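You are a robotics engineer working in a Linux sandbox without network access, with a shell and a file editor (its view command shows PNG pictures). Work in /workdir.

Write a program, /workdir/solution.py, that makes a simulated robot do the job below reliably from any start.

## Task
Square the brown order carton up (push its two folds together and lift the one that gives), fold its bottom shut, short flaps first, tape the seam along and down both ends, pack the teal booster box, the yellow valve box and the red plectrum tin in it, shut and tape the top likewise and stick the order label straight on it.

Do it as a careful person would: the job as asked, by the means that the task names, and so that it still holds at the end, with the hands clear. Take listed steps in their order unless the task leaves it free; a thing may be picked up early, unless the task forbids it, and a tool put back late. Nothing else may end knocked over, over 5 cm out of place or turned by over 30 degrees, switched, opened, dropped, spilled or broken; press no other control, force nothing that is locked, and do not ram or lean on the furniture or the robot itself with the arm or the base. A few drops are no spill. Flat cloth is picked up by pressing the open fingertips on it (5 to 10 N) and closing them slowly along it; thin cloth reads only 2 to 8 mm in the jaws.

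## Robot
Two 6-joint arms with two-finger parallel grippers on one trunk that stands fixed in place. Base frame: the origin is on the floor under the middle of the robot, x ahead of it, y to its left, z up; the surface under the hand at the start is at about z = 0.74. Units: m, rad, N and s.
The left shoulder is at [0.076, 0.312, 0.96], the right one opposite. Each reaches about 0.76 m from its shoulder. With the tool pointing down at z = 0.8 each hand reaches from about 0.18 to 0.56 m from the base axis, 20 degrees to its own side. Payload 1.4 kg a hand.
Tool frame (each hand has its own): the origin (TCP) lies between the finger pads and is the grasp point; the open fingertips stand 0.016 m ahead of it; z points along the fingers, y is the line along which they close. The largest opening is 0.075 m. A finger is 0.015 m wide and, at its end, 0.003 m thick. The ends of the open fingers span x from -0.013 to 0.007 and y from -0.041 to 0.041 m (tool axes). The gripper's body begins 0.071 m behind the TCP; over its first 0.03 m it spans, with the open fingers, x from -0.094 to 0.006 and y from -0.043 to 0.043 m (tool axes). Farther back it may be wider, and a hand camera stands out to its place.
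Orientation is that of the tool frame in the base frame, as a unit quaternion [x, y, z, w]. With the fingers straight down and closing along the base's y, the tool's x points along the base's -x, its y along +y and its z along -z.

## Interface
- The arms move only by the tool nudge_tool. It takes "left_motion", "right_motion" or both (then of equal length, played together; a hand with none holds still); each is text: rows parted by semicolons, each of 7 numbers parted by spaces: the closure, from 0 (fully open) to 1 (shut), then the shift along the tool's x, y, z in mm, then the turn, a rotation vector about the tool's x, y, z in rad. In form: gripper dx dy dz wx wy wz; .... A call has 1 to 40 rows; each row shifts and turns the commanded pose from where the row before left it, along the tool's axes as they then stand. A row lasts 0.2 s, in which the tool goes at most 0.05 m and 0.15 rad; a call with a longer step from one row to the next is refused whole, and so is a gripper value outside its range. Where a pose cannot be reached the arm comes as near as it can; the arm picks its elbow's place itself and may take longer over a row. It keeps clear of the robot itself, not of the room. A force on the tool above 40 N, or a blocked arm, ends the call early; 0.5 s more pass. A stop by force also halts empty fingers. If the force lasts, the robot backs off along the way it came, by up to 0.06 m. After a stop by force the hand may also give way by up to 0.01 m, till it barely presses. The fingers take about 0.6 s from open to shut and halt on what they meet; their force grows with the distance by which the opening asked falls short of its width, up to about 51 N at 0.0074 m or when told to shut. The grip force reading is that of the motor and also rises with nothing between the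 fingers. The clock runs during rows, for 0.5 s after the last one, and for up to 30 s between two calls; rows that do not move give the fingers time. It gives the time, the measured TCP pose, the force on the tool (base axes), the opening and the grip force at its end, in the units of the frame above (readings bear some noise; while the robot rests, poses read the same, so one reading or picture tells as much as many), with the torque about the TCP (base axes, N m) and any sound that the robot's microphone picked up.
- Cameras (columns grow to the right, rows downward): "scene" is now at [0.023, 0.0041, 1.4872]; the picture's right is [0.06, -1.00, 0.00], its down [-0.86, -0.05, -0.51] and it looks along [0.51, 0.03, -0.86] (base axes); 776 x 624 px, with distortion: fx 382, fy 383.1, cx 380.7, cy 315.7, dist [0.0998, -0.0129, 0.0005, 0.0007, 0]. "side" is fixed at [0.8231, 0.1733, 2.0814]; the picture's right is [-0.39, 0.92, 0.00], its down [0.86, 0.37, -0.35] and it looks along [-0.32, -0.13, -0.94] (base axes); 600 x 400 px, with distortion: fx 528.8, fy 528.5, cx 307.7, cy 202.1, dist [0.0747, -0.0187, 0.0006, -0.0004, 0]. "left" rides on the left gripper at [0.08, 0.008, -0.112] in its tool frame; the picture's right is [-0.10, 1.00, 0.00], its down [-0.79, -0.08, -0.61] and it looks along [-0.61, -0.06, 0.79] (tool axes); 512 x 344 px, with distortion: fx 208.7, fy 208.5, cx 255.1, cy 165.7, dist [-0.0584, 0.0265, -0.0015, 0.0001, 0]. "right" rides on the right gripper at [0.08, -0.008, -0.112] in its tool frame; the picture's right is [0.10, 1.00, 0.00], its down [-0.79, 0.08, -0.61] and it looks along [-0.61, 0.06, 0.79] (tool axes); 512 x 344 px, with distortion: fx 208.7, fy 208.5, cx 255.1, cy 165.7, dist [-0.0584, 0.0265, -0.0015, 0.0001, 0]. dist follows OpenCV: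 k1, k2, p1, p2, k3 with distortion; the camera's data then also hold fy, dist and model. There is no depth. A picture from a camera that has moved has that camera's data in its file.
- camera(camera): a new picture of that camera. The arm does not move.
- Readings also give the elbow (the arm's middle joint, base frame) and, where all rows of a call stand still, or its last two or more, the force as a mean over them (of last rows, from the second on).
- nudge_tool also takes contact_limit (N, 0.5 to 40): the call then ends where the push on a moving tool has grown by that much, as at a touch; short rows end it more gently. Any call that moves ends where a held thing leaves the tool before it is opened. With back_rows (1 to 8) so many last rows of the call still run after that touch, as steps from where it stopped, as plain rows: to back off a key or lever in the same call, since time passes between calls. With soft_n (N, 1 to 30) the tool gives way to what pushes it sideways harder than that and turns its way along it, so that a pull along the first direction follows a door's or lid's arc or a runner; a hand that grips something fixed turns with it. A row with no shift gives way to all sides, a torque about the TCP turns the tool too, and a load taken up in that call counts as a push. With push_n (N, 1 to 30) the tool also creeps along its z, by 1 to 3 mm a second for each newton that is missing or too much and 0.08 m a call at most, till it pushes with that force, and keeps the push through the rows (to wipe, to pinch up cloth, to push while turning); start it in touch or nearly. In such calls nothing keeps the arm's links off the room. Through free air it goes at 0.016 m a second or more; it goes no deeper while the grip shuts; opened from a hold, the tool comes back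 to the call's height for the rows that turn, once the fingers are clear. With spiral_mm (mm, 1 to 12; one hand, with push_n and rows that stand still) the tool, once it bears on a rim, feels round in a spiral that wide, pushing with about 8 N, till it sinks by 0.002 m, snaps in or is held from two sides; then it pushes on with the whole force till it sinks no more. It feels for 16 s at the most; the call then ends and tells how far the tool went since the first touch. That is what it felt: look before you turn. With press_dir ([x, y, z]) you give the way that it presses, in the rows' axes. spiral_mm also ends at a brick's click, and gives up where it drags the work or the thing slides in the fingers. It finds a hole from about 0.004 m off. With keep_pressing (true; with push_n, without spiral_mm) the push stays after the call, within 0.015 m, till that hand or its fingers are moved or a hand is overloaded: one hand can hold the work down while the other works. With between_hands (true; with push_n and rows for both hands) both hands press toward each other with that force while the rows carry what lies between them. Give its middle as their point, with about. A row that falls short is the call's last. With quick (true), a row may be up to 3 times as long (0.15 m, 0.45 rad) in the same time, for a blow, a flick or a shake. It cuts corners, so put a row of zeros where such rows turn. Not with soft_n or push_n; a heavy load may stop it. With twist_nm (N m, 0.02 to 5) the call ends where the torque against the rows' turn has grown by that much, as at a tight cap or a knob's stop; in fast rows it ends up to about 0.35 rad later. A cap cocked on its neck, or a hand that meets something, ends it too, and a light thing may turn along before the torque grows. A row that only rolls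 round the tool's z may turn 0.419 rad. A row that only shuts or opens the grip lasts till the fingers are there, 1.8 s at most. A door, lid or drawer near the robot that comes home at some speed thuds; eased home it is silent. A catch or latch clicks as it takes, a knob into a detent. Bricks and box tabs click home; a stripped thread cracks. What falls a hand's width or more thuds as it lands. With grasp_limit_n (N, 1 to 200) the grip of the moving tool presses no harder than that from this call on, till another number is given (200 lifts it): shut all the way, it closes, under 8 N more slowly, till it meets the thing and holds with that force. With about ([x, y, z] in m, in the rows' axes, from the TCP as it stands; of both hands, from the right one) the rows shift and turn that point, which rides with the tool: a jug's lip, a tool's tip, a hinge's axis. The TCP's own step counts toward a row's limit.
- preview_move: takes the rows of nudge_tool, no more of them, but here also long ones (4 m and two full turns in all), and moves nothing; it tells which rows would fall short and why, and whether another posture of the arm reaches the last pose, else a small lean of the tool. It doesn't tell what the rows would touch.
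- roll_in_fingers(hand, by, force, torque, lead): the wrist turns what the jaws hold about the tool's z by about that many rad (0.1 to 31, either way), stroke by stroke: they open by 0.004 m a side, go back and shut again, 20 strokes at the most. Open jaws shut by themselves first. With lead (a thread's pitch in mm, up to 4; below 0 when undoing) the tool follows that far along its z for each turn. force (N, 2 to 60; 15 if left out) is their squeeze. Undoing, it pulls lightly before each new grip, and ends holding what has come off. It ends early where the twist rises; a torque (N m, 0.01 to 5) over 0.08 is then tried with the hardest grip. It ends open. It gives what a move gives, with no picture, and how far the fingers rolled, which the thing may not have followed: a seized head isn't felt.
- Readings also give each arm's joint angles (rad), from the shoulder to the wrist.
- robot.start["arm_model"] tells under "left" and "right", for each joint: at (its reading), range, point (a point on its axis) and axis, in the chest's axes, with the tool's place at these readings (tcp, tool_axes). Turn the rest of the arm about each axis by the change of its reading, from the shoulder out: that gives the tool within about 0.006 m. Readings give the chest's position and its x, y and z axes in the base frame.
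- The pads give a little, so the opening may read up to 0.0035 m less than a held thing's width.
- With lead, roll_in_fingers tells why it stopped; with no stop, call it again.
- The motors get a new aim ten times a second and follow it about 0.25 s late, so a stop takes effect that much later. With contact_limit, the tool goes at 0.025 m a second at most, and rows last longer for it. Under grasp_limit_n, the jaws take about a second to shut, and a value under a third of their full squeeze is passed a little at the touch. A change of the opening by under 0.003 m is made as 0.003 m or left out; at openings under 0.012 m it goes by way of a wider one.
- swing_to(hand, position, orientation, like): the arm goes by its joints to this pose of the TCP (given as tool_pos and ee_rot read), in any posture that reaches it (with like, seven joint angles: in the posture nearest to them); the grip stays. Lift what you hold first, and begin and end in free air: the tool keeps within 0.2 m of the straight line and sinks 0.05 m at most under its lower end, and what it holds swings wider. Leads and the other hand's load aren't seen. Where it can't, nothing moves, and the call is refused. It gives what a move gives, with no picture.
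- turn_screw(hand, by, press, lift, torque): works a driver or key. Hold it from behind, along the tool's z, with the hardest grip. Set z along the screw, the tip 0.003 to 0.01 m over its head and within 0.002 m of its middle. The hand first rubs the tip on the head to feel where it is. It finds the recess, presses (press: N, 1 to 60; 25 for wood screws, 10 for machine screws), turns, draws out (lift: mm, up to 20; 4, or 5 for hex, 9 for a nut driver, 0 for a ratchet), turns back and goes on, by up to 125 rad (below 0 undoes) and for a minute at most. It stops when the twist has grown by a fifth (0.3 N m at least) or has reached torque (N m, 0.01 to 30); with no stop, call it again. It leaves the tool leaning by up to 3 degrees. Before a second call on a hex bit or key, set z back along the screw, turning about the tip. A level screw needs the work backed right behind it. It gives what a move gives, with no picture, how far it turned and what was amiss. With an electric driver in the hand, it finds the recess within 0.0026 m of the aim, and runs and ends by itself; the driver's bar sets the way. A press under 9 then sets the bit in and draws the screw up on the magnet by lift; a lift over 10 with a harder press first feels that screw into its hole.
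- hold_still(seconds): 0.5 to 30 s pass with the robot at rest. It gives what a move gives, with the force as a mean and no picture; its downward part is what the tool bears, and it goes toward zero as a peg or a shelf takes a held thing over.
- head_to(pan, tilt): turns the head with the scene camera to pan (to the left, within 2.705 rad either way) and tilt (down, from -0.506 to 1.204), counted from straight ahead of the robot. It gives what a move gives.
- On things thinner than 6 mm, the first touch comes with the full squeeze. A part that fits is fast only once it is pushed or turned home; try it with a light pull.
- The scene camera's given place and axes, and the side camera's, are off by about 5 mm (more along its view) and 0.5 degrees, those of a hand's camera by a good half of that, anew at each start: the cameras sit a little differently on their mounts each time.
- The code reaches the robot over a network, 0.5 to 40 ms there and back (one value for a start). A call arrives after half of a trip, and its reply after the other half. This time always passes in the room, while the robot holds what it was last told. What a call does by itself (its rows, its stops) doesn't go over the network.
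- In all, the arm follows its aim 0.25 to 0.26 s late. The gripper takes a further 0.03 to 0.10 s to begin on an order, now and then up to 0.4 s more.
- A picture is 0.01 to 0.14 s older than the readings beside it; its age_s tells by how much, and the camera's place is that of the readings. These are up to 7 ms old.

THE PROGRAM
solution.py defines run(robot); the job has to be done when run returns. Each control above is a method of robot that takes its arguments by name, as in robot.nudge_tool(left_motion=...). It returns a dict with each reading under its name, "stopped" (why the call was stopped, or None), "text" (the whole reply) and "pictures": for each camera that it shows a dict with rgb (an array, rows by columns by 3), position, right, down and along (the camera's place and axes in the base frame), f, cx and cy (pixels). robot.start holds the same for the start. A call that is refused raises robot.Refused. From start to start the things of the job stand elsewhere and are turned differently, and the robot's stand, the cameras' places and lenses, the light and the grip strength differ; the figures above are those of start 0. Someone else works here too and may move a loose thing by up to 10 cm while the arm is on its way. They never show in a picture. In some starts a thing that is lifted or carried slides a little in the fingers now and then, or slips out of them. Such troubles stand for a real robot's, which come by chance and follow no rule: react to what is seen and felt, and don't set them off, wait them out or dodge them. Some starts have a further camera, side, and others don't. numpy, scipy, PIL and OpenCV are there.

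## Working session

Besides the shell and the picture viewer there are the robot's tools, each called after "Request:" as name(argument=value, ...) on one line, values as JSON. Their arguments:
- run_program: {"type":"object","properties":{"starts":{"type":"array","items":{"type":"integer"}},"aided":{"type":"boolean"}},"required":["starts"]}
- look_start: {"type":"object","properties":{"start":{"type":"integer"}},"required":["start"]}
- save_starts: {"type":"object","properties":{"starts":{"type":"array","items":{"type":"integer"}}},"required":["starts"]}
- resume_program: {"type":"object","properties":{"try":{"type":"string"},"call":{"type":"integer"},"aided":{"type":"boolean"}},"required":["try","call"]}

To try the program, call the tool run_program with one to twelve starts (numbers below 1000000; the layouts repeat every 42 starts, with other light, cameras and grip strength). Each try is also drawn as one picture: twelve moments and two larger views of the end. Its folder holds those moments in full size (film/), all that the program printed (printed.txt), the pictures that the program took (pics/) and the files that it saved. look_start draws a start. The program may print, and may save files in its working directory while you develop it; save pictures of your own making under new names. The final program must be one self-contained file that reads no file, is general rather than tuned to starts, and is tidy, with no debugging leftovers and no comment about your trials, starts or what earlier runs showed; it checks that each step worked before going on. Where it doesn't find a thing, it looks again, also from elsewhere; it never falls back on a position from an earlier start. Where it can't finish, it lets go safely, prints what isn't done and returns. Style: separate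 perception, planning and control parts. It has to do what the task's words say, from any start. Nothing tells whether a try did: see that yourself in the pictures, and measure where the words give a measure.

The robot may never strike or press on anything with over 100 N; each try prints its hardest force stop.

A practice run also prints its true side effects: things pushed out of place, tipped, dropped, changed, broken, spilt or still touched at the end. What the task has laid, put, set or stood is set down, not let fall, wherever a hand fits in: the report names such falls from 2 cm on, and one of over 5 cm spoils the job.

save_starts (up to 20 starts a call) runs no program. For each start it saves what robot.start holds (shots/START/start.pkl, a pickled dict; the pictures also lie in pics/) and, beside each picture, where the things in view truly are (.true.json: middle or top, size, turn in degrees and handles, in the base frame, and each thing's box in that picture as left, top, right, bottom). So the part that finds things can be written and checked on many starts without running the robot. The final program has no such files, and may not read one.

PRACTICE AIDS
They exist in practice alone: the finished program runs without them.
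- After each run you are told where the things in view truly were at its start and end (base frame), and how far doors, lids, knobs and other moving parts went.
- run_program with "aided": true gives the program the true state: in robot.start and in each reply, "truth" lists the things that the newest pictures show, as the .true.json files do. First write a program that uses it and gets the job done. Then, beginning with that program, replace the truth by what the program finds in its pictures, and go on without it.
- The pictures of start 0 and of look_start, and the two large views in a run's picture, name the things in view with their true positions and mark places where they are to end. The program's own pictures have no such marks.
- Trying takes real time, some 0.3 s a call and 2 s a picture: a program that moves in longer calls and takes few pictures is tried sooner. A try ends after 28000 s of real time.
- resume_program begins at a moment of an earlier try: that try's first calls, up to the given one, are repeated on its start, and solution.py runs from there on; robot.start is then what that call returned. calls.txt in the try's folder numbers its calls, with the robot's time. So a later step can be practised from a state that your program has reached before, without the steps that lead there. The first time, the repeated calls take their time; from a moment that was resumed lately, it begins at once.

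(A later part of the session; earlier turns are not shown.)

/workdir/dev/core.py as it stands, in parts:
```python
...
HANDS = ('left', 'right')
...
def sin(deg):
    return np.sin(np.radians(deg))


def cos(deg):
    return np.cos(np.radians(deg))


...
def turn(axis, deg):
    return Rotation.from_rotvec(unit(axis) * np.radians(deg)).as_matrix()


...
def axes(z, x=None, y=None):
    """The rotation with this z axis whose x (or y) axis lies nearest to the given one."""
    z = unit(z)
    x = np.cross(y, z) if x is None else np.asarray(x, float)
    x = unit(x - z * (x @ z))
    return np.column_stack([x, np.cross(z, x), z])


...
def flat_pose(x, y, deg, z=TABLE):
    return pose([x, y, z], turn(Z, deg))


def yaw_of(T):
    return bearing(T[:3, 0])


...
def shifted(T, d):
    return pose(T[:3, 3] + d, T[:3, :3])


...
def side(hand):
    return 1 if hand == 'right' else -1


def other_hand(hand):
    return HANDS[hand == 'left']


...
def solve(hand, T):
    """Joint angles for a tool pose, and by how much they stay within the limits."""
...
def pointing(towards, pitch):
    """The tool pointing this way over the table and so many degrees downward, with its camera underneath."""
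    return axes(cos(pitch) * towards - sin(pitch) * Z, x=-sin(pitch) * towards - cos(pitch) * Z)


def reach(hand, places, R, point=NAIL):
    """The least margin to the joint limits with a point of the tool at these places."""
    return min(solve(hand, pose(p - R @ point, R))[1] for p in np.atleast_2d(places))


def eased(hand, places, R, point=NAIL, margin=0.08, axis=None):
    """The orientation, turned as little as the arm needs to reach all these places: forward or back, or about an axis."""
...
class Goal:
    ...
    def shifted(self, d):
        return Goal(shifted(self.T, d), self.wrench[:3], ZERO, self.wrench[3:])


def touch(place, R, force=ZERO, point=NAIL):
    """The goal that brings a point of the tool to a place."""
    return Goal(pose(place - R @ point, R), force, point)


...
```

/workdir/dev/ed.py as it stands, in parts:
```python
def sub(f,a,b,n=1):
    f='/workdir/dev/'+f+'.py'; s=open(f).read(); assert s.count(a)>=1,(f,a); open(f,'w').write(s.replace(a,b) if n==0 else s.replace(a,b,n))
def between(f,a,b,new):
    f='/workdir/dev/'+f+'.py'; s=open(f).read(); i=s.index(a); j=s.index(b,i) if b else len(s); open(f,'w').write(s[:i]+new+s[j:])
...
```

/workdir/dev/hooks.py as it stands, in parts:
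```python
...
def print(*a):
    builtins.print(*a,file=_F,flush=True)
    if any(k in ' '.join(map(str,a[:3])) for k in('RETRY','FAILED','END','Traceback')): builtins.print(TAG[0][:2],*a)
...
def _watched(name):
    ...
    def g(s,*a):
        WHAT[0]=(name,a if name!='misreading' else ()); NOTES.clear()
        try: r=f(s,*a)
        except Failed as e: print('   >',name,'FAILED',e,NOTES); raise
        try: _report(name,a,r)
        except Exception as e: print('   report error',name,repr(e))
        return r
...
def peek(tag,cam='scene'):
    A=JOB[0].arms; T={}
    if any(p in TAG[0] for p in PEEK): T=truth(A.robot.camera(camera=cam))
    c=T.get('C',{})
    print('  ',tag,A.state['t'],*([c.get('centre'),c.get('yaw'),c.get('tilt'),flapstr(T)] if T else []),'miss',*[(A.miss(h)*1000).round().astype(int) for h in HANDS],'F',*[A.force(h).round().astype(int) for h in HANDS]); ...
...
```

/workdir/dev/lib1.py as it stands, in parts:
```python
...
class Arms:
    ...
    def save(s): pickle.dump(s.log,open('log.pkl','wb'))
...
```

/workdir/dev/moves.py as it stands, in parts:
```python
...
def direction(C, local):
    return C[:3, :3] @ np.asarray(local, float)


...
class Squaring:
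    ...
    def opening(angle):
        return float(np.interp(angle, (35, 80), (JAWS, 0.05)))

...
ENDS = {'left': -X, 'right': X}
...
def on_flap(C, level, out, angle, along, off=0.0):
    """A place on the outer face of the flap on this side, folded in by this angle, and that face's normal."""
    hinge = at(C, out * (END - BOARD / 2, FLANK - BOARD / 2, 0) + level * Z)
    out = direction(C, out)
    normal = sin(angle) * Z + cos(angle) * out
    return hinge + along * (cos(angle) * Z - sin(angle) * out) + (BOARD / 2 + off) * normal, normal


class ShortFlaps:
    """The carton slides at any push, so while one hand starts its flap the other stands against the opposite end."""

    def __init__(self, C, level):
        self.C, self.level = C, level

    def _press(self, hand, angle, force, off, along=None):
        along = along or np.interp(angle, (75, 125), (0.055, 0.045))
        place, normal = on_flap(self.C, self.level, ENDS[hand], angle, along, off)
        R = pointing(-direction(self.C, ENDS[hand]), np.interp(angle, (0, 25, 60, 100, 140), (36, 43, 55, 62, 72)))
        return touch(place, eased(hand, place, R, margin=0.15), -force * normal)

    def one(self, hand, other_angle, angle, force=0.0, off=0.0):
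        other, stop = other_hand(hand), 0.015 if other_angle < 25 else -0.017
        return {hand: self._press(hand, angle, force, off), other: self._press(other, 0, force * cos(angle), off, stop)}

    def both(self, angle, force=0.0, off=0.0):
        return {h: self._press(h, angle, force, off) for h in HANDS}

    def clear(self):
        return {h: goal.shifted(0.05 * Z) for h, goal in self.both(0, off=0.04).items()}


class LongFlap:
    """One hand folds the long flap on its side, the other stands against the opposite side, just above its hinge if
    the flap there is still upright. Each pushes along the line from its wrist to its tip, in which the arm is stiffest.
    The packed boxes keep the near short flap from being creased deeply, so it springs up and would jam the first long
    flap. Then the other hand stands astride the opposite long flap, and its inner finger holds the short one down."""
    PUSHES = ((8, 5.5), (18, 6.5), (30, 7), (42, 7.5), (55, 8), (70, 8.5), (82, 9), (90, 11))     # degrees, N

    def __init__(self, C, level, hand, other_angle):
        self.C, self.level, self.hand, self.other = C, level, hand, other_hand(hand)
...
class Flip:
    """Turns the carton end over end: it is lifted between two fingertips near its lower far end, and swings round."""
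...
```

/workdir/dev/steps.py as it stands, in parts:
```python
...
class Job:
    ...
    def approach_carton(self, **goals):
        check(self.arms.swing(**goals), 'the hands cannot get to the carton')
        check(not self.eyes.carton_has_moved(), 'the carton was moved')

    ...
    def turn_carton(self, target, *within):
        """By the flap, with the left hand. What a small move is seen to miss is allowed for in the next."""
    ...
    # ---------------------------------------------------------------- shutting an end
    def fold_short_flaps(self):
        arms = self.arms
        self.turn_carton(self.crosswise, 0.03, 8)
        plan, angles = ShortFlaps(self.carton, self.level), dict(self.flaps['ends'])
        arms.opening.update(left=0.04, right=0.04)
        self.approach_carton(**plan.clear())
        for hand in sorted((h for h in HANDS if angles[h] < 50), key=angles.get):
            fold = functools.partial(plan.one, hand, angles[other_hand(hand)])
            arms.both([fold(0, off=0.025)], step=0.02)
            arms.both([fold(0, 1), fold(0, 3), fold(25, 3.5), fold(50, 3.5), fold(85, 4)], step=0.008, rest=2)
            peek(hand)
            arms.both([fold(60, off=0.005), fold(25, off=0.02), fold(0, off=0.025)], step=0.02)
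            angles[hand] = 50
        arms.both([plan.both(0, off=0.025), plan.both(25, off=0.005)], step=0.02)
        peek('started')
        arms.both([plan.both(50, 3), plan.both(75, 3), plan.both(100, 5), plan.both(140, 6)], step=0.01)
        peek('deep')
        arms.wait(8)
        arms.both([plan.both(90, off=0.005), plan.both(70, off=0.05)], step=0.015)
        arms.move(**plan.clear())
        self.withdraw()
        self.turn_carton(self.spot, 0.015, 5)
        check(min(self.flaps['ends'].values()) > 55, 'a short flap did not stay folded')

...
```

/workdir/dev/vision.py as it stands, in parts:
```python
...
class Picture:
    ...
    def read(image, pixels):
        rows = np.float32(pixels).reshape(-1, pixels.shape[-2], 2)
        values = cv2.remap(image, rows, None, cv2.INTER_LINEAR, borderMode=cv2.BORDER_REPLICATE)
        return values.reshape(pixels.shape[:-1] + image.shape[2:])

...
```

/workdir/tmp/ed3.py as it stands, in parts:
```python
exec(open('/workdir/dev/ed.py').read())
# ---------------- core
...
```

View /workdir/tmp/a.png

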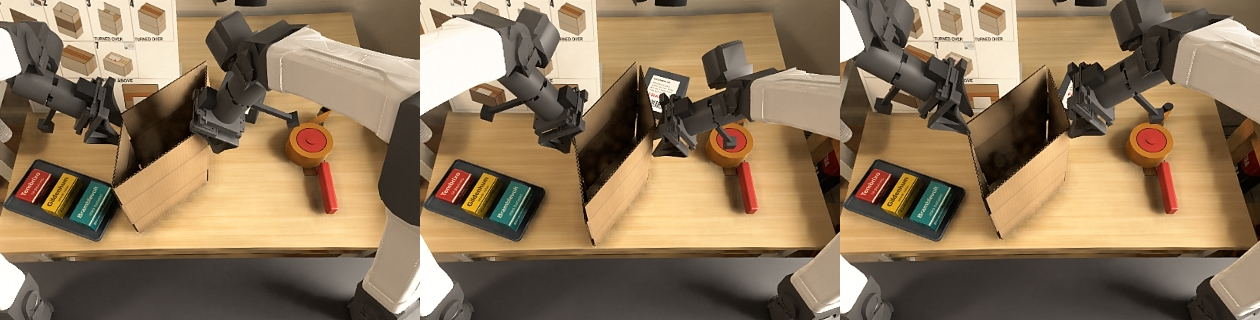

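```bash
cd /workdir; python3 - <<'E'
exec(open('/workdir/dev/ed.py').read())
between('moves','class ShortFlaps:','class LongFlap:','''class ShortFlaps:
    """Both are pushed at once, slanting down, so that the table keeps the carton from sliding or shearing. If only one
    gives, that one braces the carton, and its hand can stand against the wall while the other flap is started."""

    def __init__(self, C, level):
        self.C, self.level = C, level

    def _press(self, hand, angle, force, off, along=None, steepness=50):
        along = along or np.interp(angle, (75, 125), (0.055, 0.045))
        place, normal = on_flap(self.C, self.level, ENDS[hand], angle, along, off)
        R = pointing(-direction(self.C, ENDS[hand]), np.interp(angle, (0, 100, 140), (steepness, 62, 72)))
        return touch(place, eased(hand, place, R, margin=0.15), -force * normal)

    def one(self, hand, angle, force=0.0, off=0.0):
        other = other_hand(hand)
        return {hand: self._press(hand, angle, force, off, None, 36), other: self._press(other, 0, force * cos(angle), off, -0.017, 36)}

    def both(self, angle, force=0.0, off=0.0):
        return {h: self._press(h, angle, force, off) for h in HANDS}

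    def clear(self):
        return {h: goal.shifted(0.05 * Z) for h, goal in self.both(0, off=0.04).items()}


''')
between('steps','    def fold_short_flaps(self):',"        arms.both([plan.both(50, 3), plan.both(75, 3)",'''    def fold_short_flaps(self):
        arms = self.arms
        self.turn_carton(self.crosswise, 0.03, 8)
        plan, standing = ShortFlaps(self.carton, self.level), [h for h in HANDS if self.flaps['ends'][h] < 45]
        arms.opening.update(left=0.04, right=0.04)
        self.approach_carton(**plan.clear())
        if len(standing) == 1:
            fold = functools.partial(plan.one, *standing)
            arms.both([fold(0, off=0.025)], step=0.02)
            arms.both([fold(0, 1), fold(0, 3), fold(25, 3.5), fold(50, 3.5), fold(85, 4)], step=0.008, rest=2)
            peek(standing)
            arms.both([fold(60, off=0.005), fold(25, off=0.02), fold(0, off=0.025)], step=0.02)
        arms.both([plan.both(0, off=0.03)])
        arms.both([plan.both(0, 3), plan.both(25, 3)], step=0.008)
        peek('started')
''')
sub('hooks',"WHAT[0]=(name,a if name!='misreading' else ())","WHAT[0]=(name,tuple(x for x in a if isinstance(x,(str,int,float,np.ndarray))))")
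E
cat dev/ed.py; grep -n "plan.both(50, 3)" dev/steps.py; grep -c "class LongFlap" dev/moves.py
for s in 0 1 4 11; do echo == $s; sed -n '/^6:/,/^7:/p' runs/082_start$s/detail.txt | cut -c1-170 | head -34; done
```

```text
def sub(f,a,b,n=1):
    f='/workdir/dev/'+f+'.py'; s=open(f).read(); assert s.count(a)>=1,(f,a); open(f,'w').write(s.replace(a,b) if n==0 else s.replace(a,b,n))
def between(f,a,b,new):
    f='/workdir/dev/'+f+'.py'; s=open(f).read(); i=s.index(a); j=s.index(b,i) if b else len(s); open(f,'w').write(s[:i]+new+s[j:])
def add(f,new): open('/workdir/dev/'+f+'.py','a').write(new)
279:        arms.both([plan.both(50, 3), plan.both(75, 3), plan.both(100, 5), plan.both(140, 6)], step=0.01)
1
== 0
6:turning the carton over 526.5 real 1154
   > carton_is_upright 526.5 False 0.527
   > carton 526.5 [414   0] -31 108 108 87 90 err [-4  1] 0.7 90 lb=96 lw=88 sup 0.62
   play -0.0025 0.004
   rise 544.4 [0.376, -0.062, 0.866] -33.0 87 bb=90 fb=90 lb=96 lw=88 rb=92 miss [3 2 0] [ 8 -4  9] F [-2 -4  2] [ 3  8 -2]
   rise 546.6 [0.358, -0.055, 0.906] -21.0 93 bb=90 fb=90 lb=96 lw=88 rb=92 miss [ -2   1 -11] [ 8 -3  5] F [-2 -3  2] [3 7 0]
   rise 548.4 [0.338, -0.047, 0.872] 141.0 96 bb=90 fb=90 lb=94 rb=91 miss [ -1   2 -12] [ 6 -1  4] F [-3 -4  2] [2 5 0]
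   rise 550.0 [0.383, -0.07, 0.883] 155.0 97 bb=90 fb=90 lb=93 lw=88 miss [  1   2 -10] [3 1 4] F [-2 -4  2] [1 2 0]
   sink 553.4 [0.383, -0.068, 0.865] 155.0 94 bb=90 fb=90 lb=93 lw=88 miss [ 3  1 -1] [ 3 -1  3] F [-2 -4  1] [2 4 1]
   sink 554.8 [0.369, -0.063, 0.848] 154.0 96 bb=90 fb=90 lb=93 lw=88 miss [ 1  0 -8] [ 4 -2  2] F [-4 -2  2] [2 5 1]
   sink 556.5 [0.357, -0.054, 0.823] 156.0 96 bb=90 fb=90 lb=93 rb=90 miss [-2  2 -9] [ 6 -3  0] F [-3 -3  2] [3 7 1]
   sink 558.3 [0.344, -0.042, 0.797] 154.0 92 bb=90 fb=90 lb=93 rb=90 miss [2 0 0] [ 3 -2 -2] F [-2 -4  1] [2 4 2]
  PV 558.3 right hand would fall short: row 2 (row 2: the arm would meet the robot's body; short by 0.005 m and 0.0 rad; no clear posture rea
   > carton_is_upright 565.7 True 0.768 [-0.02  0.09]
   > carton 565.7 [373  29] -26 3 3 0 0 err [ 5 -1] -0.4 90  sup 0.8
7:packing the teal booster box 565.7 real 1266
== 1
6:turning the carton over 652.6 real 1482
   > carton_is_upright 652.6 False 0.518
   play -0.0033 0.0036
   rise 674.2 [0.381, -0.106, 0.866] -34.0 87 bb=90 fb=90 lb=91 rb=94 miss [5 1 3] [ 9 -4  5] F [-5 -3  1] [ 2  6 -1]
   rise 676.5 [0.354, -0.091, 0.898] -29.0 90 bb=90 fb=90 lb=91 rb=94 miss [ -1   2 -13] [ 8 -3  6] F [-4 -3  2] [ 2  6 -1]
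   rise 678.4 [0.344, -0.095, 0.874] 100.0 99 bb=90 fb=90 lb=90 lw=88 rb=94 miss [ 1  1 -9] [ 4 -1  4] F [-3 -3  2] [3 5 0]
   rise 680.1 [0.355, -0.1, 0.897] 133.0 98 bb=90 fb=90 lb=90 lw=88 rb=93 miss [ 1  3 -4] [3 0 4] F [-3 -4  1] [1 2 0]
   sink 683.6 [0.357, -0.1, 0.877] 142.0 96 bb=90 fb=90 lb=90 lw=88 rb=93 miss [2 2 1] [2 0 4] F [-4 -3  0] [3 4 1]
   sink 685.2 [0.352, -0.095, 0.865] 151.0 93 bb=90 fb=90 lb=90 lw=88 rb=93 miss [ 4  1 15] [ 8 -3  8] F [-4 -4 -3] [ 3  8 -2]
   sink 687.1 [0.327, -0.074, 0.856] 117.0 93 bb=90 fb=90 lb=90 lw=88 rb=93 miss [ 9  2 16] [11 -1 14] F [-5 -5 -2] [ 2  5 -3]
   sink 689.0 [0.315, -0.065, 0.854] 67.0 93 bb=90 fb=90 lb=90 lw=88 rb=93 miss [13  1 27] [18 -2 31] F [-7 -5 -6] [ 4 11 -7]
   > carton_is_upright 696.4 False 0.369
   RETRY 696.4 the carton did not swing round
   > carton_is_upright 700.9 False 0.359
   > carton FAILED the carton is not to be seen []
   RETRY 700.9 the carton is not to be seen
   > carton_is_upright 740.2 False 0.422
   > carton FAILED the carton is not to be seen []
   RETRY 740.2 the carton is not to be seen
   > carton_is_upright 785.1 False 0.351
   > carton FAILED the carton is not to be seen []
   RETRY 785.1 the carton is not to be seen
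   > carton_is_upright 823.7 False 0.389
   > carton FAILED the carton is not to be seen []
   RETRY 823.7 the carton is not to be seen
FAILED 6:turning the carton over the carton is not to be seen
== 4
6:turning the carton over 557.0 real 1316
   > carton_is_upright 557.0 False 0.623 [0.55 0.58]
   play -0.0015 0.0039
   rise 577.0 [0.383, -0.167, 0.868] -33.0 90 bb=90 fb=90 lb=93 lw=88 rb=93 miss [ 0  2 -6] [ 4 -4  2] F [-4 -2  0] [ 2  5 -1]
   rise 579.3 [0.351, -0.147, 0.901] -31.0 91 bb=90 fb=90 lb=93 lw=88 rb=92 miss [  0   1 -11] [ 2 -2  1] F [-3 -3  2] [ 2  5 -2]
   rise 581.1 [0.346, -0.151, 0.866] 148.0 94 bb=90 fb=90 lb=91 rb=91 miss [ 1  1 -7] [ 1 -2  1] F [-2 -4  2] [ 2  5 -2]
   rise 582.9 [0.352, -0.154, 0.897] 146.0 95 bb=90 fb=90 lb=91 rb=91 miss [ 2  2 -8] [2 0 4] F [-4 -3  1] [ 2  3 -1]
   sink 586.3 [0.378, -0.165, 0.869] 154.0 93 bb=90 fb=90 lb=90 lw=88 miss [2 1 4] [ 0 -1  1] F [-2 -5  1] [3 5 0]
   sink 587.7 [0.365, -0.16, 0.852] 152.0 96 bb=90 fb=90 lb=90 lw=88 miss [ 2  1 -5] [ 0 -1  0] F [-2 -4  2] [ 3  6 -1]
   sink 589.5 [0.36, -0.156, 0.831] 153.0 98 bb=90 fb=90 lb=90 lw=88 miss [ 0  1 -6] [-1 -1  1] F [-1 -5  2] [4 7 0]
   sink 591.4 [0.349, -0.146, 0.808] 153.0 96 bb=90 fb=90 lb=90 rb=90 miss [1 1 0] [-2 -1  0] F [-5 -3 -1] [4 6 0]
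  PV 591.4 right hand would fall short: row 1 (row 1: the arm would meet the robot's body; short by 0.005 m and 0.0 rad; no clear posture rea
  PV 592.6 right hand would fall short: row 1 (row 1: the arm would meet the robot's body; short by 0.015 m and 0.017 rad; another posture of
   > carton_is_upright 598.9 True 0.751 [0.   0.25]
   > carton 598.9 [383 -69] -29 3 0 0 0 err [ 6 -1] -0.6 90  sup 0.78
7:packing the teal booster box 598.9 real 1421
== 11
6:turning the carton over 576.6 real 1323
   > carton_is_upright 576.6 False 0.603 [0.46 0.5 ]
   play -0.0007 0.0038
   rise 595.7 [0.393, -0.106, 0.877] -30.0 89 bb=90 bt=3 fb=90 lb=91 lw=88 rb=93 miss [ 2  4 -3] [ 7 -5 -2] F [-5 -3  1] [2 5 0]
   rise 597.9 [0.421, -0.112, 0.91] -31.0 95 bb=90 fb=90 lb=90 lw=88 miss [ -1   6 -10] [ 4 -3 -2] F [-3 -5  2] [3 5 0]
   rise 599.7 [0.425, -0.118, 0.922] -36.0 96 bb=90 fb=90 lb=90 lw=88 miss [  0   5 -11] [ 5 -4 -1] F [-4 -4  2] [ 3  7 -1]
   rise 601.5 [0.431, -0.124, 0.917] -35.0 93 bb=90 fb=90 lb=90 lw=88 miss [ 2  6 -8] [0 0 0] F [-4 -4  2] [2 3 0]
   sink 604.8 [0.418, -0.124, 0.903] -35.0 89 bb=90 fb=90 lb=90 lw=88 rt=3 miss [ 3  3 10] [-2 -1 -2] F [-4 -5  0] [3 4 0]
   sink 606.2 [0.398, -0.114, 0.903] -36.0 88 bb=90 fb=90 lb=90 lw=88 rt=3 miss [ 2  2 19] [-2 -3 -4] F [-4 -5 -3] [ 5  8 -1]
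   sink 608.0 [0.366, -0.093, 0.905] -41.0 88 bb=90 fb=90 ft=4 lb=90 lw=88 miss [ 4  3 23] [-2 -1 -2] F [-4 -6 -4] [ 4  7 -1]
   sink 609.8 [0.342, -0.076, 0.889] -41.0 87 bb=90 fb=90 lb=90 lw=87 miss [ 4  0 12] [-4 -2 -5] F [-5 -4 -1] [ 4  6 -1]
  PV 609.8 right hand would fall short: row 3 (row 3: the arm would meet the robot's body; short by 0.01 m and 0.017 rad; no clear posture re
  PV 611.2 right hand would fall short: row 1 (row 1: the arm would meet the robot's body; short by 0.017 m and 0.035 rad; another posture of
   > carton_is_upright 617.6 False 0.614 [0.46 0.49]
   RETRY 617.6 the carton did not swing round
   > carton_is_upright 622.0 False 0.604 [0.46 0.49]
   > carton 622.0 [389 -10] -36 108 108 63 84 err [-2  0] 0.4 90 fb=90 lb=90 lw=87 sup 0.67
   play -0.0014 -0.0002
   rise 636.5 [0.357, -0.087, 0.866] -30.0 86 bb=90 fb=90 lb=90 lw=87 rb=93 miss [0 1 6] [ 1 -2 -4] F [-4 -3  0] [2 3 1]
   rise 638.7 [0.325, -0.062, 0.902] -28.0 91 bb=90 fb=90 lb=90 lw=87 rb=93 miss [-2  2 -7] [ 4 -3 -1] F [-3 -4  1] [ 3  7 -1]
   rise 640.5 [0.31, -0.054, 0.863] 146.0 92 bb=90 fb=90 lb=90 lw=87 miss [-2  2 -6] [ 4 -3  0] F [-2 -4  1] [ 2  6 -1]
   rise 642.2 [0.348, -0.074, 0.877] 150.0 90 bb=90 fb=90 lb=90 lw=87 miss [0 2 1] [ 1 -1 -2] F [-4 -4  0] [1 3 0]
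   sink 645.6 [0.347, -0.071, 0.857] 151.0 87 bb=90 fb=90 lb=90 lw=87 miss [-1  1  6] [ 0 -2 -4] F [-3 -5  0] [2 4 1]
   sink 647.0 [0.337, -0.068, 0.839] 151.0 90 bb=90 fb=90 lb=90 lw=87 miss [-1  1 -3] [ 2 -3 -4] F [-4 -3  1] [3 6 0]
   sink 648.8 [0.327, -0.059, 0.815] 152.0 90 bb=90 fb=90 lb=90 lw=87 miss [-1  1 -2] [ 2 -3 -4] F [-4 -3  1] [3 6 0]
   sink 650.6 [0.316, -0.05, 0.793] 150.0 88 bb=90 fb=90 lb=90 rb=91 miss [-1  0  2] [ 1 -3 -5] F [-3 -3  1] [2 5 0]
  PV 650.6 right hand would fall short: row 3 (row 3: the arm would meet the robot's body; short by 0.016 m and 0.035 rad; no clear posture r
   > carton_is_upright 657.2 True 0.796 [-0.    0.18]
   > carton 657.2 [350  18] -30 3 3 0 0 err [5 0] -0.7 90  sup 0.8
7:packing the teal booster box 657.2 real 1523
```

```bash
cd /workdir; grep -h "spot" runs/082_start*/detail.txt | cut -c1-100; cat > tmp/f1.py <<'E'
import numpy as np
exec(''.join(open('dev/%s.py'%f).read() for f in ['core','things','vision','eyes','plan','moves']))
np.set_printoptions(precision=2,suppress=True,linewidth=200)
ST=((-0.025, 0.082,0), (-0.005, 0.13,25), (0.01, 0.16,60), (0.005, 0.19,100),(0.005,.19,150),(0.02, 0.155,160), (0.04, 0.13,170), (0.06, 0.105,175))
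for C in (flat_pose(.414,0,-31),flat_pose(.42,-.1,-36),flat_pose(.39,-.01,-36),flat_pose(.42,.05,-25)):
  P=Flip(C); print(C[:2,3],yaw_of(C))
  for hand,inward in P.inward.items():
    out=[]
    for s,z,roll in ST:
        a=roll-5
        x=-cos(a)*C[:3,0]-sin(a)*Z
        opts=[(sw,p,axes(cos(p) * turn(Z, -side(hand) * sw) @ inward - sin(p) * Z, x=x)) for sw in range(-15,31,3) for p in range(9,31,3)]
        pl=[P.place(hand,s,z,off) for off in (0,.02)]
        sw,p,R=min(opts,key=lambda o: np.degrees(np.arccos(o[2][:, 2] @ inward)) + 150 * max(0, 0.2 - reach(hand, pl, o[2])))
        q,m=solve(hand,touch(pl[0],R).T)
        out.append('%d/%d %.2f'%(sw,p,m))
    print(hand,' | '.join(out),q)
E
python3 tmp/f1.py
```

```text
   spot [0.425 0.01 ] -30.75 crosswise [ 0.4 -0. ] -95.0
   spot [ 0.425 -0.05 ] -36.0 crosswise [ 0.4  -0.05] -95.0
   spot [ 0.445 -0.1  ] -36.0 crosswise [ 0.42 -0.1 ] -100.0
   spot [ 0.415 -0.02 ] -34.5 crosswise [ 0.38 -0.02] -90.0
   spot [0.415 0.   ] -32.0 crosswise [ 0.39 -0.  ] -95.0
   spot [0.425 0.035] -27.625 crosswise [0.39 0.04] -95.0
   spot [ 0.43 -0.02] -34.5 crosswise [ 0.4  -0.02] -95.0
   spot [0.41 0.04] -27.0 crosswise [0.39 0.04] -95.0
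   spot [ 0.45 -0.02] -34.5 crosswise [ 0.42 -0.02] -100.0
   spot [ 0.43 -0.09] -36.0 crosswise [ 0.4  -0.09] -95.0
   spot [ 0.485 -0.035] -36.0 crosswise [ 0.46 -0.04] -105.0
   spot [ 0.43  -0.005] -32.625 crosswise [ 0.4  -0.01] -95.0
[0.41 0.  ] -31.0
left 24/15 0.23 | 21/15 0.23 | 21/15 0.23 | 21/18 0.28 | 30/9 0.17 | 30/9 -0.05 | 12/9 -0.29 | 12/9 -0.16 [0.05 1.04 1.55 1.6  0.32 2.21]
right -9/12 0.23 | 0/12 0.21 | 0/9 0.27 | 0/9 0.26 | -9/12 0.26 | -15/15 0.25 | -15/24 0.25 | -15/30 0.25 [ 0.61  0.16  2.81 -0.76  1.   -1.67]
[ 0.42 -0.1 ] -36.0
left 27/12 0.25 | 24/12 0.22 | 21/15 0.24 | 18/15 0.23 | 27/9 0.23 | 30/9 0.27 | 30/9 0.15 | 30/9 0.02 [ 0.34  0.75  2.25 -0.83  0.28 -2.04]
right -3/12 0.24 | -3/9 0.22 | -3/9 0.23 | -6/9 0.24 | -12/12 0.23 | -15/18 0.22 | -15/21 0.12 | -15/30 0.11 [ 0.25 -0.02  2.94 -0.56  0.78 -1.9 ]
[ 0.39 -0.01] -36.0
left 24/15 0.23 | 21/18 0.28 | 24/15 0.23 | 24/15 0.23 | 30/9 -0.02 | 12/9 -0.43 | 15/9 -0.28 | 15/9 -0.14 [0.08 1.02 1.6  1.58 0.32 2.2 ]
right -12/15 0.21 | -6/15 0.27 | -12/12 0.26 | -12/12 0.25 | -12/21 0.26 | -9/30 0.26 | 27/27 0.27 | 30/18 0.27 [ 1.31  0.53  2.78 -1.26  2.41 -1.19]
[0.42 0.05] -25.0
left 21/15 0.23 | 21/15 0.23 | 21/15 0.23 | 24/15 0.23 | 30/9 0.10 | 9/9 -0.39 | 12/9 -0.23 | 12/9 -0.10 [-0.09  1.    1.67  1.57  0.35  2.16]
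right -3/12 0.22 | -3/9 0.24 | 0/9 0.36 | 0/9 0.43 | 0/9 0.33 | 0/12 0.24 | -9/15 0.26 | -6/21 0.27 [ 0.72  0.45  2.78 -1.25  1.09 -1.57]
```

```bash
cd /workdir; cat > dev/at.py <<'E'
"""at.py RUN t0 t1 [cam] [x0 y0 x1 y1] : montage of the pictures taken between two robot times"""
import sys,glob,json,os
from PIL import Image,ImageDraw
run,t0,t1=sys.argv[1],float(sys.argv[2]),float(sys.argv[3]); cam=sys.argv[4] if len(sys.argv)>4 else 'scene'
box=tuple(map(int,sys.argv[5:9])) if len(sys.argv)>8 else (200,130,600,430) if cam=='scene' else None
d='/workdir/runs/'+run
ts=[float(c.split()[1]) for c in open(d+'/calls.txt') if c[0].isdigit() and c.split()[3]=='camera']
fs=sorted([f for f in glob.glob(d+'/pics/*.png') if not os.path.basename(f).startswith('000_')],key=lambda f:int(os.path.basename(f).split('_')[0]))
ts=ts[len(ts)-len(fs):]
sel=[(t,f) for t,f in zip(ts,fs) if t0<=t<=t1 and cam in f][:12]
ims=[]
for t,f in sel:
    im=Image.open(f).convert('RGB'); im=im.crop(box) if box else im; ImageDraw.Draw(im).text((3,3),'%.1f'%t,fill=(255,0,255)); ims.append(im)
w,h=ims[0].size; n=min(len(ims),max(1,1600//w)); W=Image.new('RGB',(w*n,h*((len(ims)+n-1)//n)))
for i,im in enumerate(ims): W.paste(im,(w*(i%n),h*(i//n)))
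W.save('/workdir/tmp/a.png'); print(len(ims),len(ts),len(fs))
E
python3 dev/at.py 082_start11 576 612; grep -B3 '^6:' runs/082_start11/detail.txt | cut -c1-150
```

```text
12 267 267
   > gun 576.6 [ 354 -492  769] 39 err [-2  2  0] 0 0.999
   > carton 576.6 [410 -26] -38 108 105 63 90 err [-2  0] 0.3 90 fb=90 lw=88 sup 0.64
   > seam_is_taped 576.6 True [0.46 0.5 ] [0.32 0.32]
6:turning the carton over 576.6 real 1323
```

View /workdir/tmp/a.png

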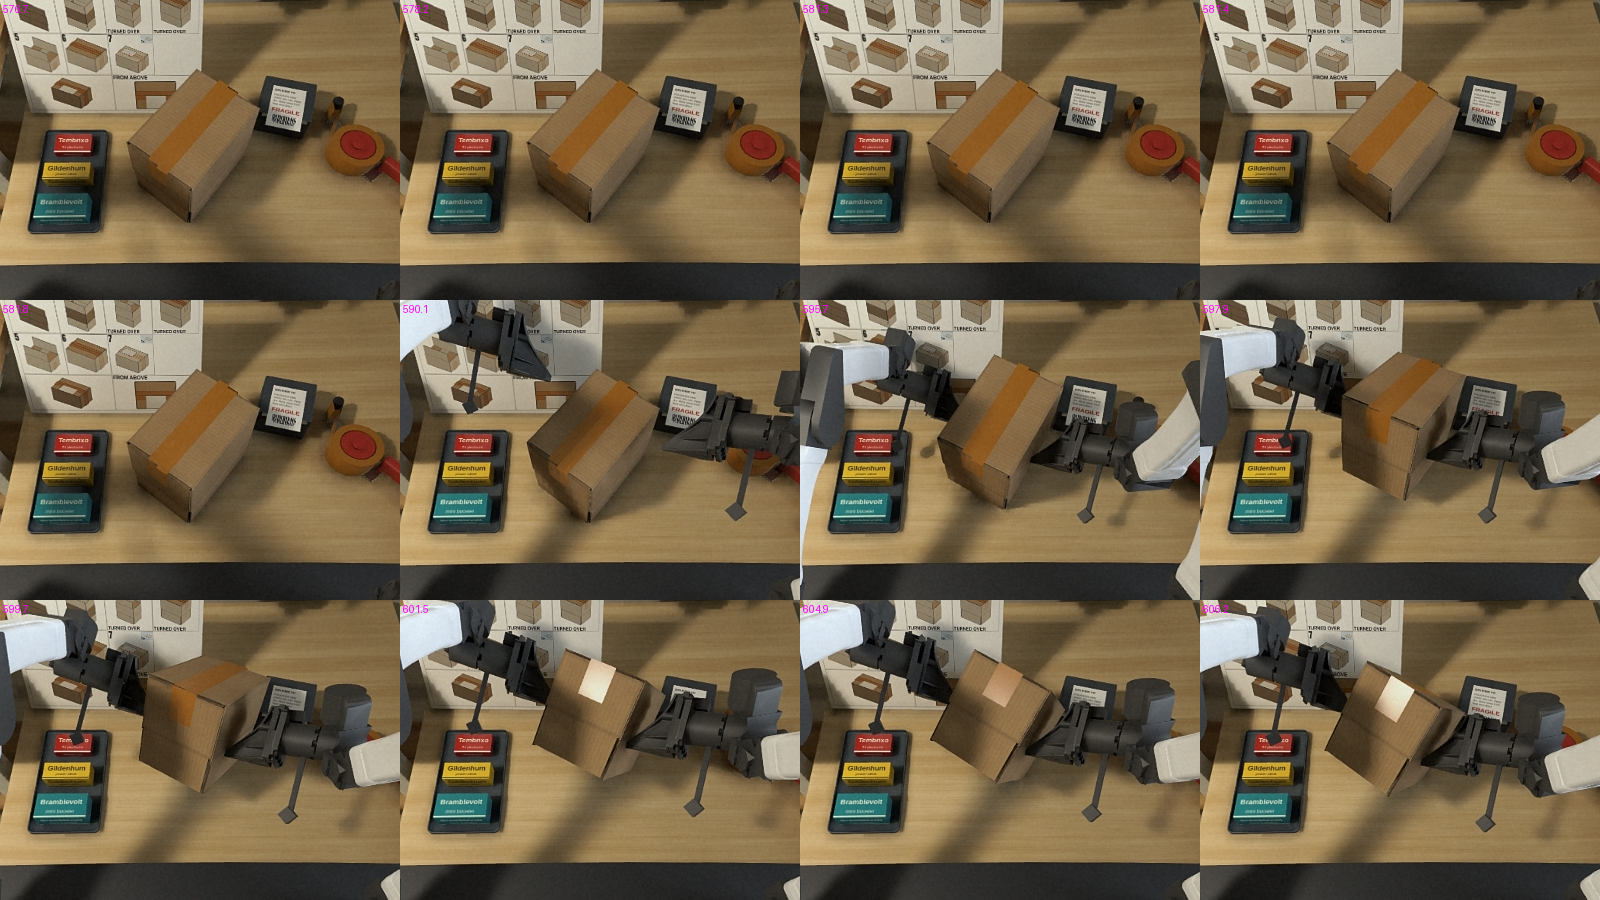

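```bash
cd /workdir; grep -n "^def \|^class \|^    def " dev/vision.py | tr '\n' ';' | cut -c1-2500; echo; sed -n '/^class Shape/,/^class Picture/p' dev/vision.py | head -90; sed -n '/^def card_likeness/,/^def find_gun/p' dev/vision.py | head -150
```

```text
6:class Shape:;9:    def __init__(self, lines=(), faces=()):;12:    def __add__(self, other):;15:    def placed(self, T):;20:    def hides(self, points, eye):;29:    def surface(self, spacing):;37:def loop(points):;41:def panel(corner, u, v):;45:def block(size):;52:def ring(middle, radius, count=24):;56:def drum(middle, radius, height):;62:class Picture:;66:    def __init__(self, shot, mount=np.eye(4), cover=(), carrier=np.eye(4)):;78:    def _channels(self, blur):;84:    def near_edge(self):;88:    def project(self, points):;99:    def read(image, pixels):;104:    def sample(self, image, points):;107:    def spots(self, shape):;116:    def edges_across(self, shape, index, part, offsets, likeness=None):;136:    def judge(self, shape):;147:    def pulls(self, shapes, offsets, likeness):;155:    def fit(self, shape_of, start, spread, windows=(3, 2, 1.2, 0.8), likeness=None):;158:    def share(self, likeness, points):;164:    def search(self, patches, level, xs, ys, yaws):;178:    def adjust(self, shape, T, spread, likeness=None, windows=(4, 2.5, 1.5, 1, 0.7)):;182:    def colour(self, *names):;197:def fit_edges(views, start, spread, windows):;215:def small_pose(x, y, z, *spin):;219:def along_lines(shape, index, part):;224:def level_grid(xs, ys, level):;228:def above(values, limit, softness):;239:def hand_cover(tool, width):;246:def find_mount(picture):;248:    def plate(*error):;260:def find_misreading(hand, sights, shape):;263:    def seen(picture, reading, *numbers):;267:    def outline_fits(numbers):;280:def arm_cover(hand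, tool, width):;286:def tube_shape(angle, upper=(0, 0, 0, 0), lower=True):;308:def lying_tube(angle):;312:def standing_carton(level, flaps, angle=90):;316:def card_likeness(picture):;330:def fit_carton(picture, shape_of, T, angle, doubt):;338:def best_sighting(sightings):;342:def search_carton(picture, likeness, shape, yaws):;349:def find_tube(picture, yaws):;360:def find_carton(picture, level, yaws, stages=STAGES):;364:    def fit(flaps, T):;380:def along_the_seam(level):;384:def taped_part(picture, C, places, contrast):;404:def around(T, distance=0.03, angle=15):;409:def find_coloured(picture, shape, tops, outline, level, ranges, doubt):;419:def find_gun(picture, ranges, doubt):;423:def find_label(picture, ranges, doubt):;427:def find_item(picture, name, ranges, doubt):;432:def find_table_edge(picture):;441:def find_clutter(picture, edge):;

class Shape:
    """Edges (pairs of points) and the parallelograms (a corner and two sides) that may hide them."""

    def __init__(self, lines=(), faces=()):
        self.lines, self.faces = np.reshape(lines, (-1, 2, 3)), np.reshape(faces, (-1, 3, 3))

    def __add__(self, other):
        return Shape(np.vstack([self.lines, other.lines]), np.vstack([self.faces, other.faces]))

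    def placed(self, T):
        faces = self.faces @ T[:3, :3].T
        faces[:, 0] += T[:3, 3]
        return Shape(at(T, self.lines), faces)

    def hides(self, points, eye):
        corner, u, v = self.faces.transpose(1, 0, 2)
        normal, rays = np.cross(u, v), eye - points
        with np.errstate(divide='ignore', invalid='ignore'):
            part = ((corner * normal).sum(1) - points @ normal.T) / (rays @ normal.T)
            hits = points[:, None] + part[..., None] * rays[:, None] - corner
            a, b = ((hits * np.cross(p, q)).sum(2) / (normal * normal).sum(1) for p, q in ((v, normal), (normal, u)))
            return ((part * np.linalg.norm(rays, axis=1)[:, None] > 0.006) & (abs(a - 0.5) < 0.5) & (abs(b - 0.5) < 0.5)).any(1)

    def surface(self, spacing):
        def parts(side):
            n = max(1, round(np.linalg.norm(side) / spacing))
            return (np.arange(n) + 0.5) / n

        return np.array([corner + a * u + b * v for corner, u, v in self.faces for a in parts(u) for b in parts(v)])


def loop(points):
    return np.stack([points, np.roll(points, -1, axis=0)], 1)


def panel(corner, u, v):
    return Shape(loop(np.array([corner, corner + u, corner + u + v, corner + v])), [corner, u, v])


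def block(size):
    low, sides = -np.asarray(size) / 2, np.diag(size)
    rolled = [np.roll(sides, k, axis=0) for k in range(3)]
    return Shape([[low + i * v + j * w, low + i * v + j * w + u] for u, v, w in rolled for i in (0, 1) for j in (0, 1)],
                 [[low + i * u, v, w] for u, v, w in rolled for i in (0, 1)])


def ring(middle, radius, count=24):
    return middle + radius * np.array([heading(deg) for deg in np.arange(count) * 360 / count])


def drum(middle, radius, height):
    low, high = (ring(middle + way * height / 2 * Z, radius) for way in (-1, 1))
    return Shape(np.vstack([loop(low), loop(high)]), [[a, b - a, height * Z] for a, b in loop(low)]
                 + [[rim[k], rim[k + 2] - rim[k], rim[k - 10] - rim[k]] for rim in (low, high) for k in range(0, 12, 2)])


class Picture:
def card_likeness(picture):
    """Card is a little redder than the table's wood, in light and shade alike. Tape and deep shadow tell nothing."""
    light, red, yellow = picture.soft.transpose(2, 0, 1)
    table = picture.sample(picture.soft, level_grid(np.arange(0.38, 0.8, 0.01), np.arange(-0.5, 0.3, 0.01), TABLE)).reshape(-1, 3)
    table = table[table[:, 2] > 0.7 * np.median(table[:, 2])]
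    tint = red - 0.5 * yellow - np.percentile(table[:, 1] - 0.5 * table[:, 2], 30)
    likeness = np.minimum(above(tint, 0.03, 0.02), above(yellow, 0.55 * np.median(table[:, 2]), 0.04))
    likeness[(red > np.median(table[:, 1]) + 0.25) | (light < np.median(table[:, 0]) - 1.5)] = 0
    return likeness


Sighting = collections.namedtuple('Sighting', 'pose shape angles evidence support')


def fit_carton(picture, shape_of, T, angle, doubt):
    """The shape depends on the angle between the walls."""
    x, y, yaw, angle = picture.fit(lambda x, y, yaw, angle: shape_of(angle).placed(flat_pose(x, y, yaw)),
                                   (*T[:2, 3], yaw_of(T), angle), (0.01, 0.01, 4, doubt))
    T, shape = flat_pose(x, y, yaw), shape_of(angle)
    return Sighting(T, shape, angle, *picture.judge(shape.placed(T)))


def best_sighting(sightings):
    return max(sightings, key=lambda sighting: sighting.evidence)


def search_carton(picture, likeness, shape, yaws):
    """By its colour, and by the edges that are in view when it stands in the middle of the table."""
    outline = along_lines(shape, *picture.spots(shape.placed(flat_pose(0.43, 0, np.mean(yaws[:2])))))
    return picture.search([(likeness, shape.surface(0.035)), (picture.near_edge, outline[::3])], TABLE,
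                          (0.26, 0.66, 0.015), (-0.27, 0.28, 0.015), yaws)


def find_tube(picture, yaws):
    """The carton flat or lying as a tube, with the angle that it is opened to."""
    likeness = card_likeness(picture)
    return best_sighting(fit_carton(picture, lying_tube, search_carton(picture, likeness, lying_tube(angle), yaws), angle, doubt)
                         for angle, doubt in [(2, 0.5), *[(deg, 5) for deg in (15, 30, 45, 60)], *[(deg, 2.5) for deg in (72, 80, 87, 94, 101)]])


OPEN, SHUT = (0, 0, 0, 0), (93, 93, 90, 90)
STAGES = (OPEN, (93, 93, 0, 0), (93, 93, 0, 54), (93, 93, 54, 54), SHUT)


def find_carton(picture, level, yaws, stages=STAGES):
    """The standing carton, with the angles of its upper flaps."""
    likeness, found = card_likeness(picture), []

    def fit(flaps, T):
        return fit_carton(picture, functools.partial(standing_carton, level, flaps), T, 90, 2)._replace(angles=flaps)

    for flaps in stages:
        found.append(fit(np.array(flaps), search_carton(picture, likeness, standing_carton(level, flaps), yaws)))
    best = best_sighting(found)
    for _ in range(2 * (len(stages) > 1)):
        flaps = best.angles
        for k in (3, 2, 1, 0):
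            options = [np.where(np.arange(4) == k, angle, flaps) for angle in range(-9, 110 if k < 2 else 91, 3)]
            flaps = max(options, key=lambda option: picture.judge(standing_carton(level, option).placed(best.pose))[0]
                        - 3 * (abs(option[k] - flaps[k]) > 12))
        best = fit(flaps, best.pose)
    return best


def along_the_seam(level):
    return [(along, level + BOARD / 2) for along in np.arange(-0.1, 0.101, 0.01)]


def taped_part(picture, C, places, contrast):
    """Of these places (along the carton, height) on its middle line. Tape is yellower than the card beside it."""
    yellow = picture.sample(picture.soft[..., 2], at(C, [[(x, aside, z) for aside in (-0.055, -0.007, 0.007, 0.055)] for x, z in places]))
    note(np.percentile(yellow[:, 1:3].min(1) - yellow[:, [0, 3]].min(1), [10, 50]).round(2))
    return np.mean(yellow[:, 1:3].min(1) > yellow[:, [0, 3]].min(1) + contrast)


TAPE_ROLL = drum(ROLL, ROLL_RADIUS, 0.048) + Shape(loop(ring(ROLL + 0.025 * Z, 0.0375)))
GUN = block((0.122, 0.021, 0.032)).placed(pose(0.003 * X)) + TAPE_ROLL + drum(ROLLER, ROLLER_RADIUS, 0.048)
GUN_TOPS = (('red', level_grid(np.arange(-0.05, 0.06, 0.01), (-0.006, 0.006), 0.016).reshape(-1, 3)),
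            ('red', np.vstack([ring(ROLL + 0.025 * Z, radius, 12) for radius in (0.012, 0.03)])), ('orange', ring(ROLL + 0.024 * Z, 0.046)))
LABEL_SHAPE = panel(-LABEL / 2, LABEL * X, LABEL * Y)
LABEL_TOPS = (('white', LABEL_SHAPE.surface(0.01)),
              ('dark', np.array([[x, y, -0.002] for x in np.arange(-0.02, 0.07, 0.01) for y in (-0.045, 0.045)]
                                + [[0.066, y, -0.002] for y in np.arange(-0.04, 0.041, 0.01)])))
FROM_THE_HEAD = (0.005, 0.005, 0.0005, 0.1, 0.1, 4)         # doubt about the pose of a thing that lies level
FROM_THE_HAND = (0.006, 0.006, 0.006, 2.5, 2.5, 4)
ANYWHERE = ((0.2, 0.85, 0.012), (-0.6, 0.48, 0.012))


def around(T, distance=0.03, angle=15):
    """Search ranges round a pose."""
    return *[(v - distance, v + distance + 0.001, distance / 6) for v in T[:2, 3]], (yaw_of(T) - angle, yaw_of(T) + angle + 1, angle / 3)


def find_coloured(picture, shape, tops, outline, level, ranges, doubt):
    """The pose of a thing, first by the colours of its top, then by its outline."""
    patches = [(picture.colour(name), points) for name, points in tops]
    T = picture.adjust(shape, picture.search(patches, level, *ranges), doubt, picture.colour(*outline))
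    match = np.mean([picture.share(likeness, at(T, points)) for likeness, points in patches])
    note(match)
    check(match > 0.4, 'the thing is not there')
    return flat_pose(*T[:2, 3], yaw_of(T), T[2, 3])


def find_gun(picture, ranges, doubt):
```

```bash
cd /workdir; sed -n 286,315p dev/vision.py; cat dev/vt.py | head -20; grep -h "too high\|rise .* span" runs/082_start{1,2,11,0,4}/detail.txt | cut -c1-80 | tr '\n' ';'
```

```text
def tube_shape(angle, upper=(0, 0, 0, 0), lower=True):
    """The carton standing round its middle. The upper flaps' angles: left and right end, left and right flank."""
    across = WIDTH / 2 * heading(angle)
    inner = np.array([-LENGTH / 2 * X + across, -LENGTH / 2 * X - across, LENGTH / 2 * X - across, LENGTH / 2 * X + across])
    shape = Shape()
    for (start, end), folded, long in zip(loop(inner), np.take(upper, (0, 3, 1, 2)), (0, 1, 0, 1)):
        along = unit(end - start)
        out, half = np.cross(along, Z), (HEIGHT + 0.001) / 2 - BOARD * (1 - long)
        start, side = start + BOARD * out, end - start
        wall = panel(start - half * Z, side, 2 * half * Z)
        up = cos(folded) * Z - sin(folded) * out
        hinge = start + half * Z + BOARD / 2 * (np.cross(along, up) - out) + SLOT * along
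        flap = panel(hinge, side - 2 * SLOT * along, (FLAP + 0.0015 * long) * up)
        foot = panel(start - half * Z + SLOT * along, side - 2 * SLOT * along, -(FLAP + 0.0015 * long) * Z)
        shape += Shape(flap.lines[int(folded < 25):], flap.faces) + Shape(wall.lines[[3] if lower else [0, 3]], wall.faces)
        shape += Shape(foot.lines[1:], foot.faces) if lower else Shape()
    return shape


SLOT = 0.002


def lying_tube(angle):
    return tube_shape(angle).placed(pose(BOARD * Z + WIDTH / 2 * (cos(angle) * X + sin(angle) * Z), turn(X, 90)))


def standing_carton(level, flaps, angle=90):
    return tube_shape(angle, flaps, level == BOTTOM_UP).placed(pose((level - (HEIGHT + 0.001) / 2) * Z))


import sys,json,glob,pickle,time
exec(''.join(open('/workdir/dev/'+f+'.py').read() for f in ('core','things','vision')))
np.set_printoptions(precision=3,suppress=True,linewidth=200)
def alltruth(s):
    T={}
    for f in glob.glob('/workdir/shots/%d/pics/*.true.json'%s): T.update({t['name'].replace('brown order carton','C'):t for t in list(json.load(open(f)).values())[-1]})
    return T
def shot(s,cam='scene'): return pickle.load(open('/workdir/shots/%d/start.pkl'%s,'rb'))['pictures'][cam]
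def looks(pattern):
    for f in sorted(glob.glob('/workdir/runs/%s/log.pkl'%pattern)):
        for l in pickle.load(open(f,'rb')):
            if 'shot' in l:
                if np.ndim(l['shot']['rgb'])<3: l['shot']['rgb']=cv2.imdecode(l['shot']['rgb'],1)
                l['run']=f.split('/')[-2]; yield l
def sheet(ims,cols,out='/workdir/tmp/a.png'):
    H=max(i.shape[0] for i in ims);W=max(i.shape[1] for i in ims); o=np.zeros((-(-len(ims)//cols)*H,cols*W,3),np.uint8)
    for k,i in enumerate(ims): o[k//cols*H:k//cols*H+i.shape[0],k%cols*W:k%cols*W+i.shape[1]]=i if i.ndim==3 else i[...,None]
    cv2.imwrite(out,o[...,::-1])
def draw(P,shapes,box=None,scale=2.0,text='',size=(200,200)):
    px=[P.project(along_lines(s,*P.spots(s))) for s in shapes]
   too high -0.0049;   too high -0.0004;   rise 0.002 span 0.3008;   too high -0.0049;   too high -0.0005;   rise -0.0046 span 0.3593 shrunk 0.0159;   too high 0.0032;   too high -0.0005;   rise 0.0108 span 0.3075;   too high 0.0017;   too high 0.0;   rise 0.0052 span 0.3081;   too high 0.0016;   too high 0.0019;   too high -0.0016;   too high 0.0004;   rise 0.0033 span 0.3088;   too high 0.001;   rise 0.0007 span 0.3575 shrunk 0.0133;   too high 0.0012;   rise -0.001 span 0.3133;   too high 0.0011;   rise -0.0045 span 0.3622 shrunk 0.0145;   too high -0.0012;   rise -0.002 span 0.3568 shrunk 0.0148;   too high -0.0034;   too high -0.0002;   rise -0.0003 span 0.3569 shrunk 0.0163;
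```

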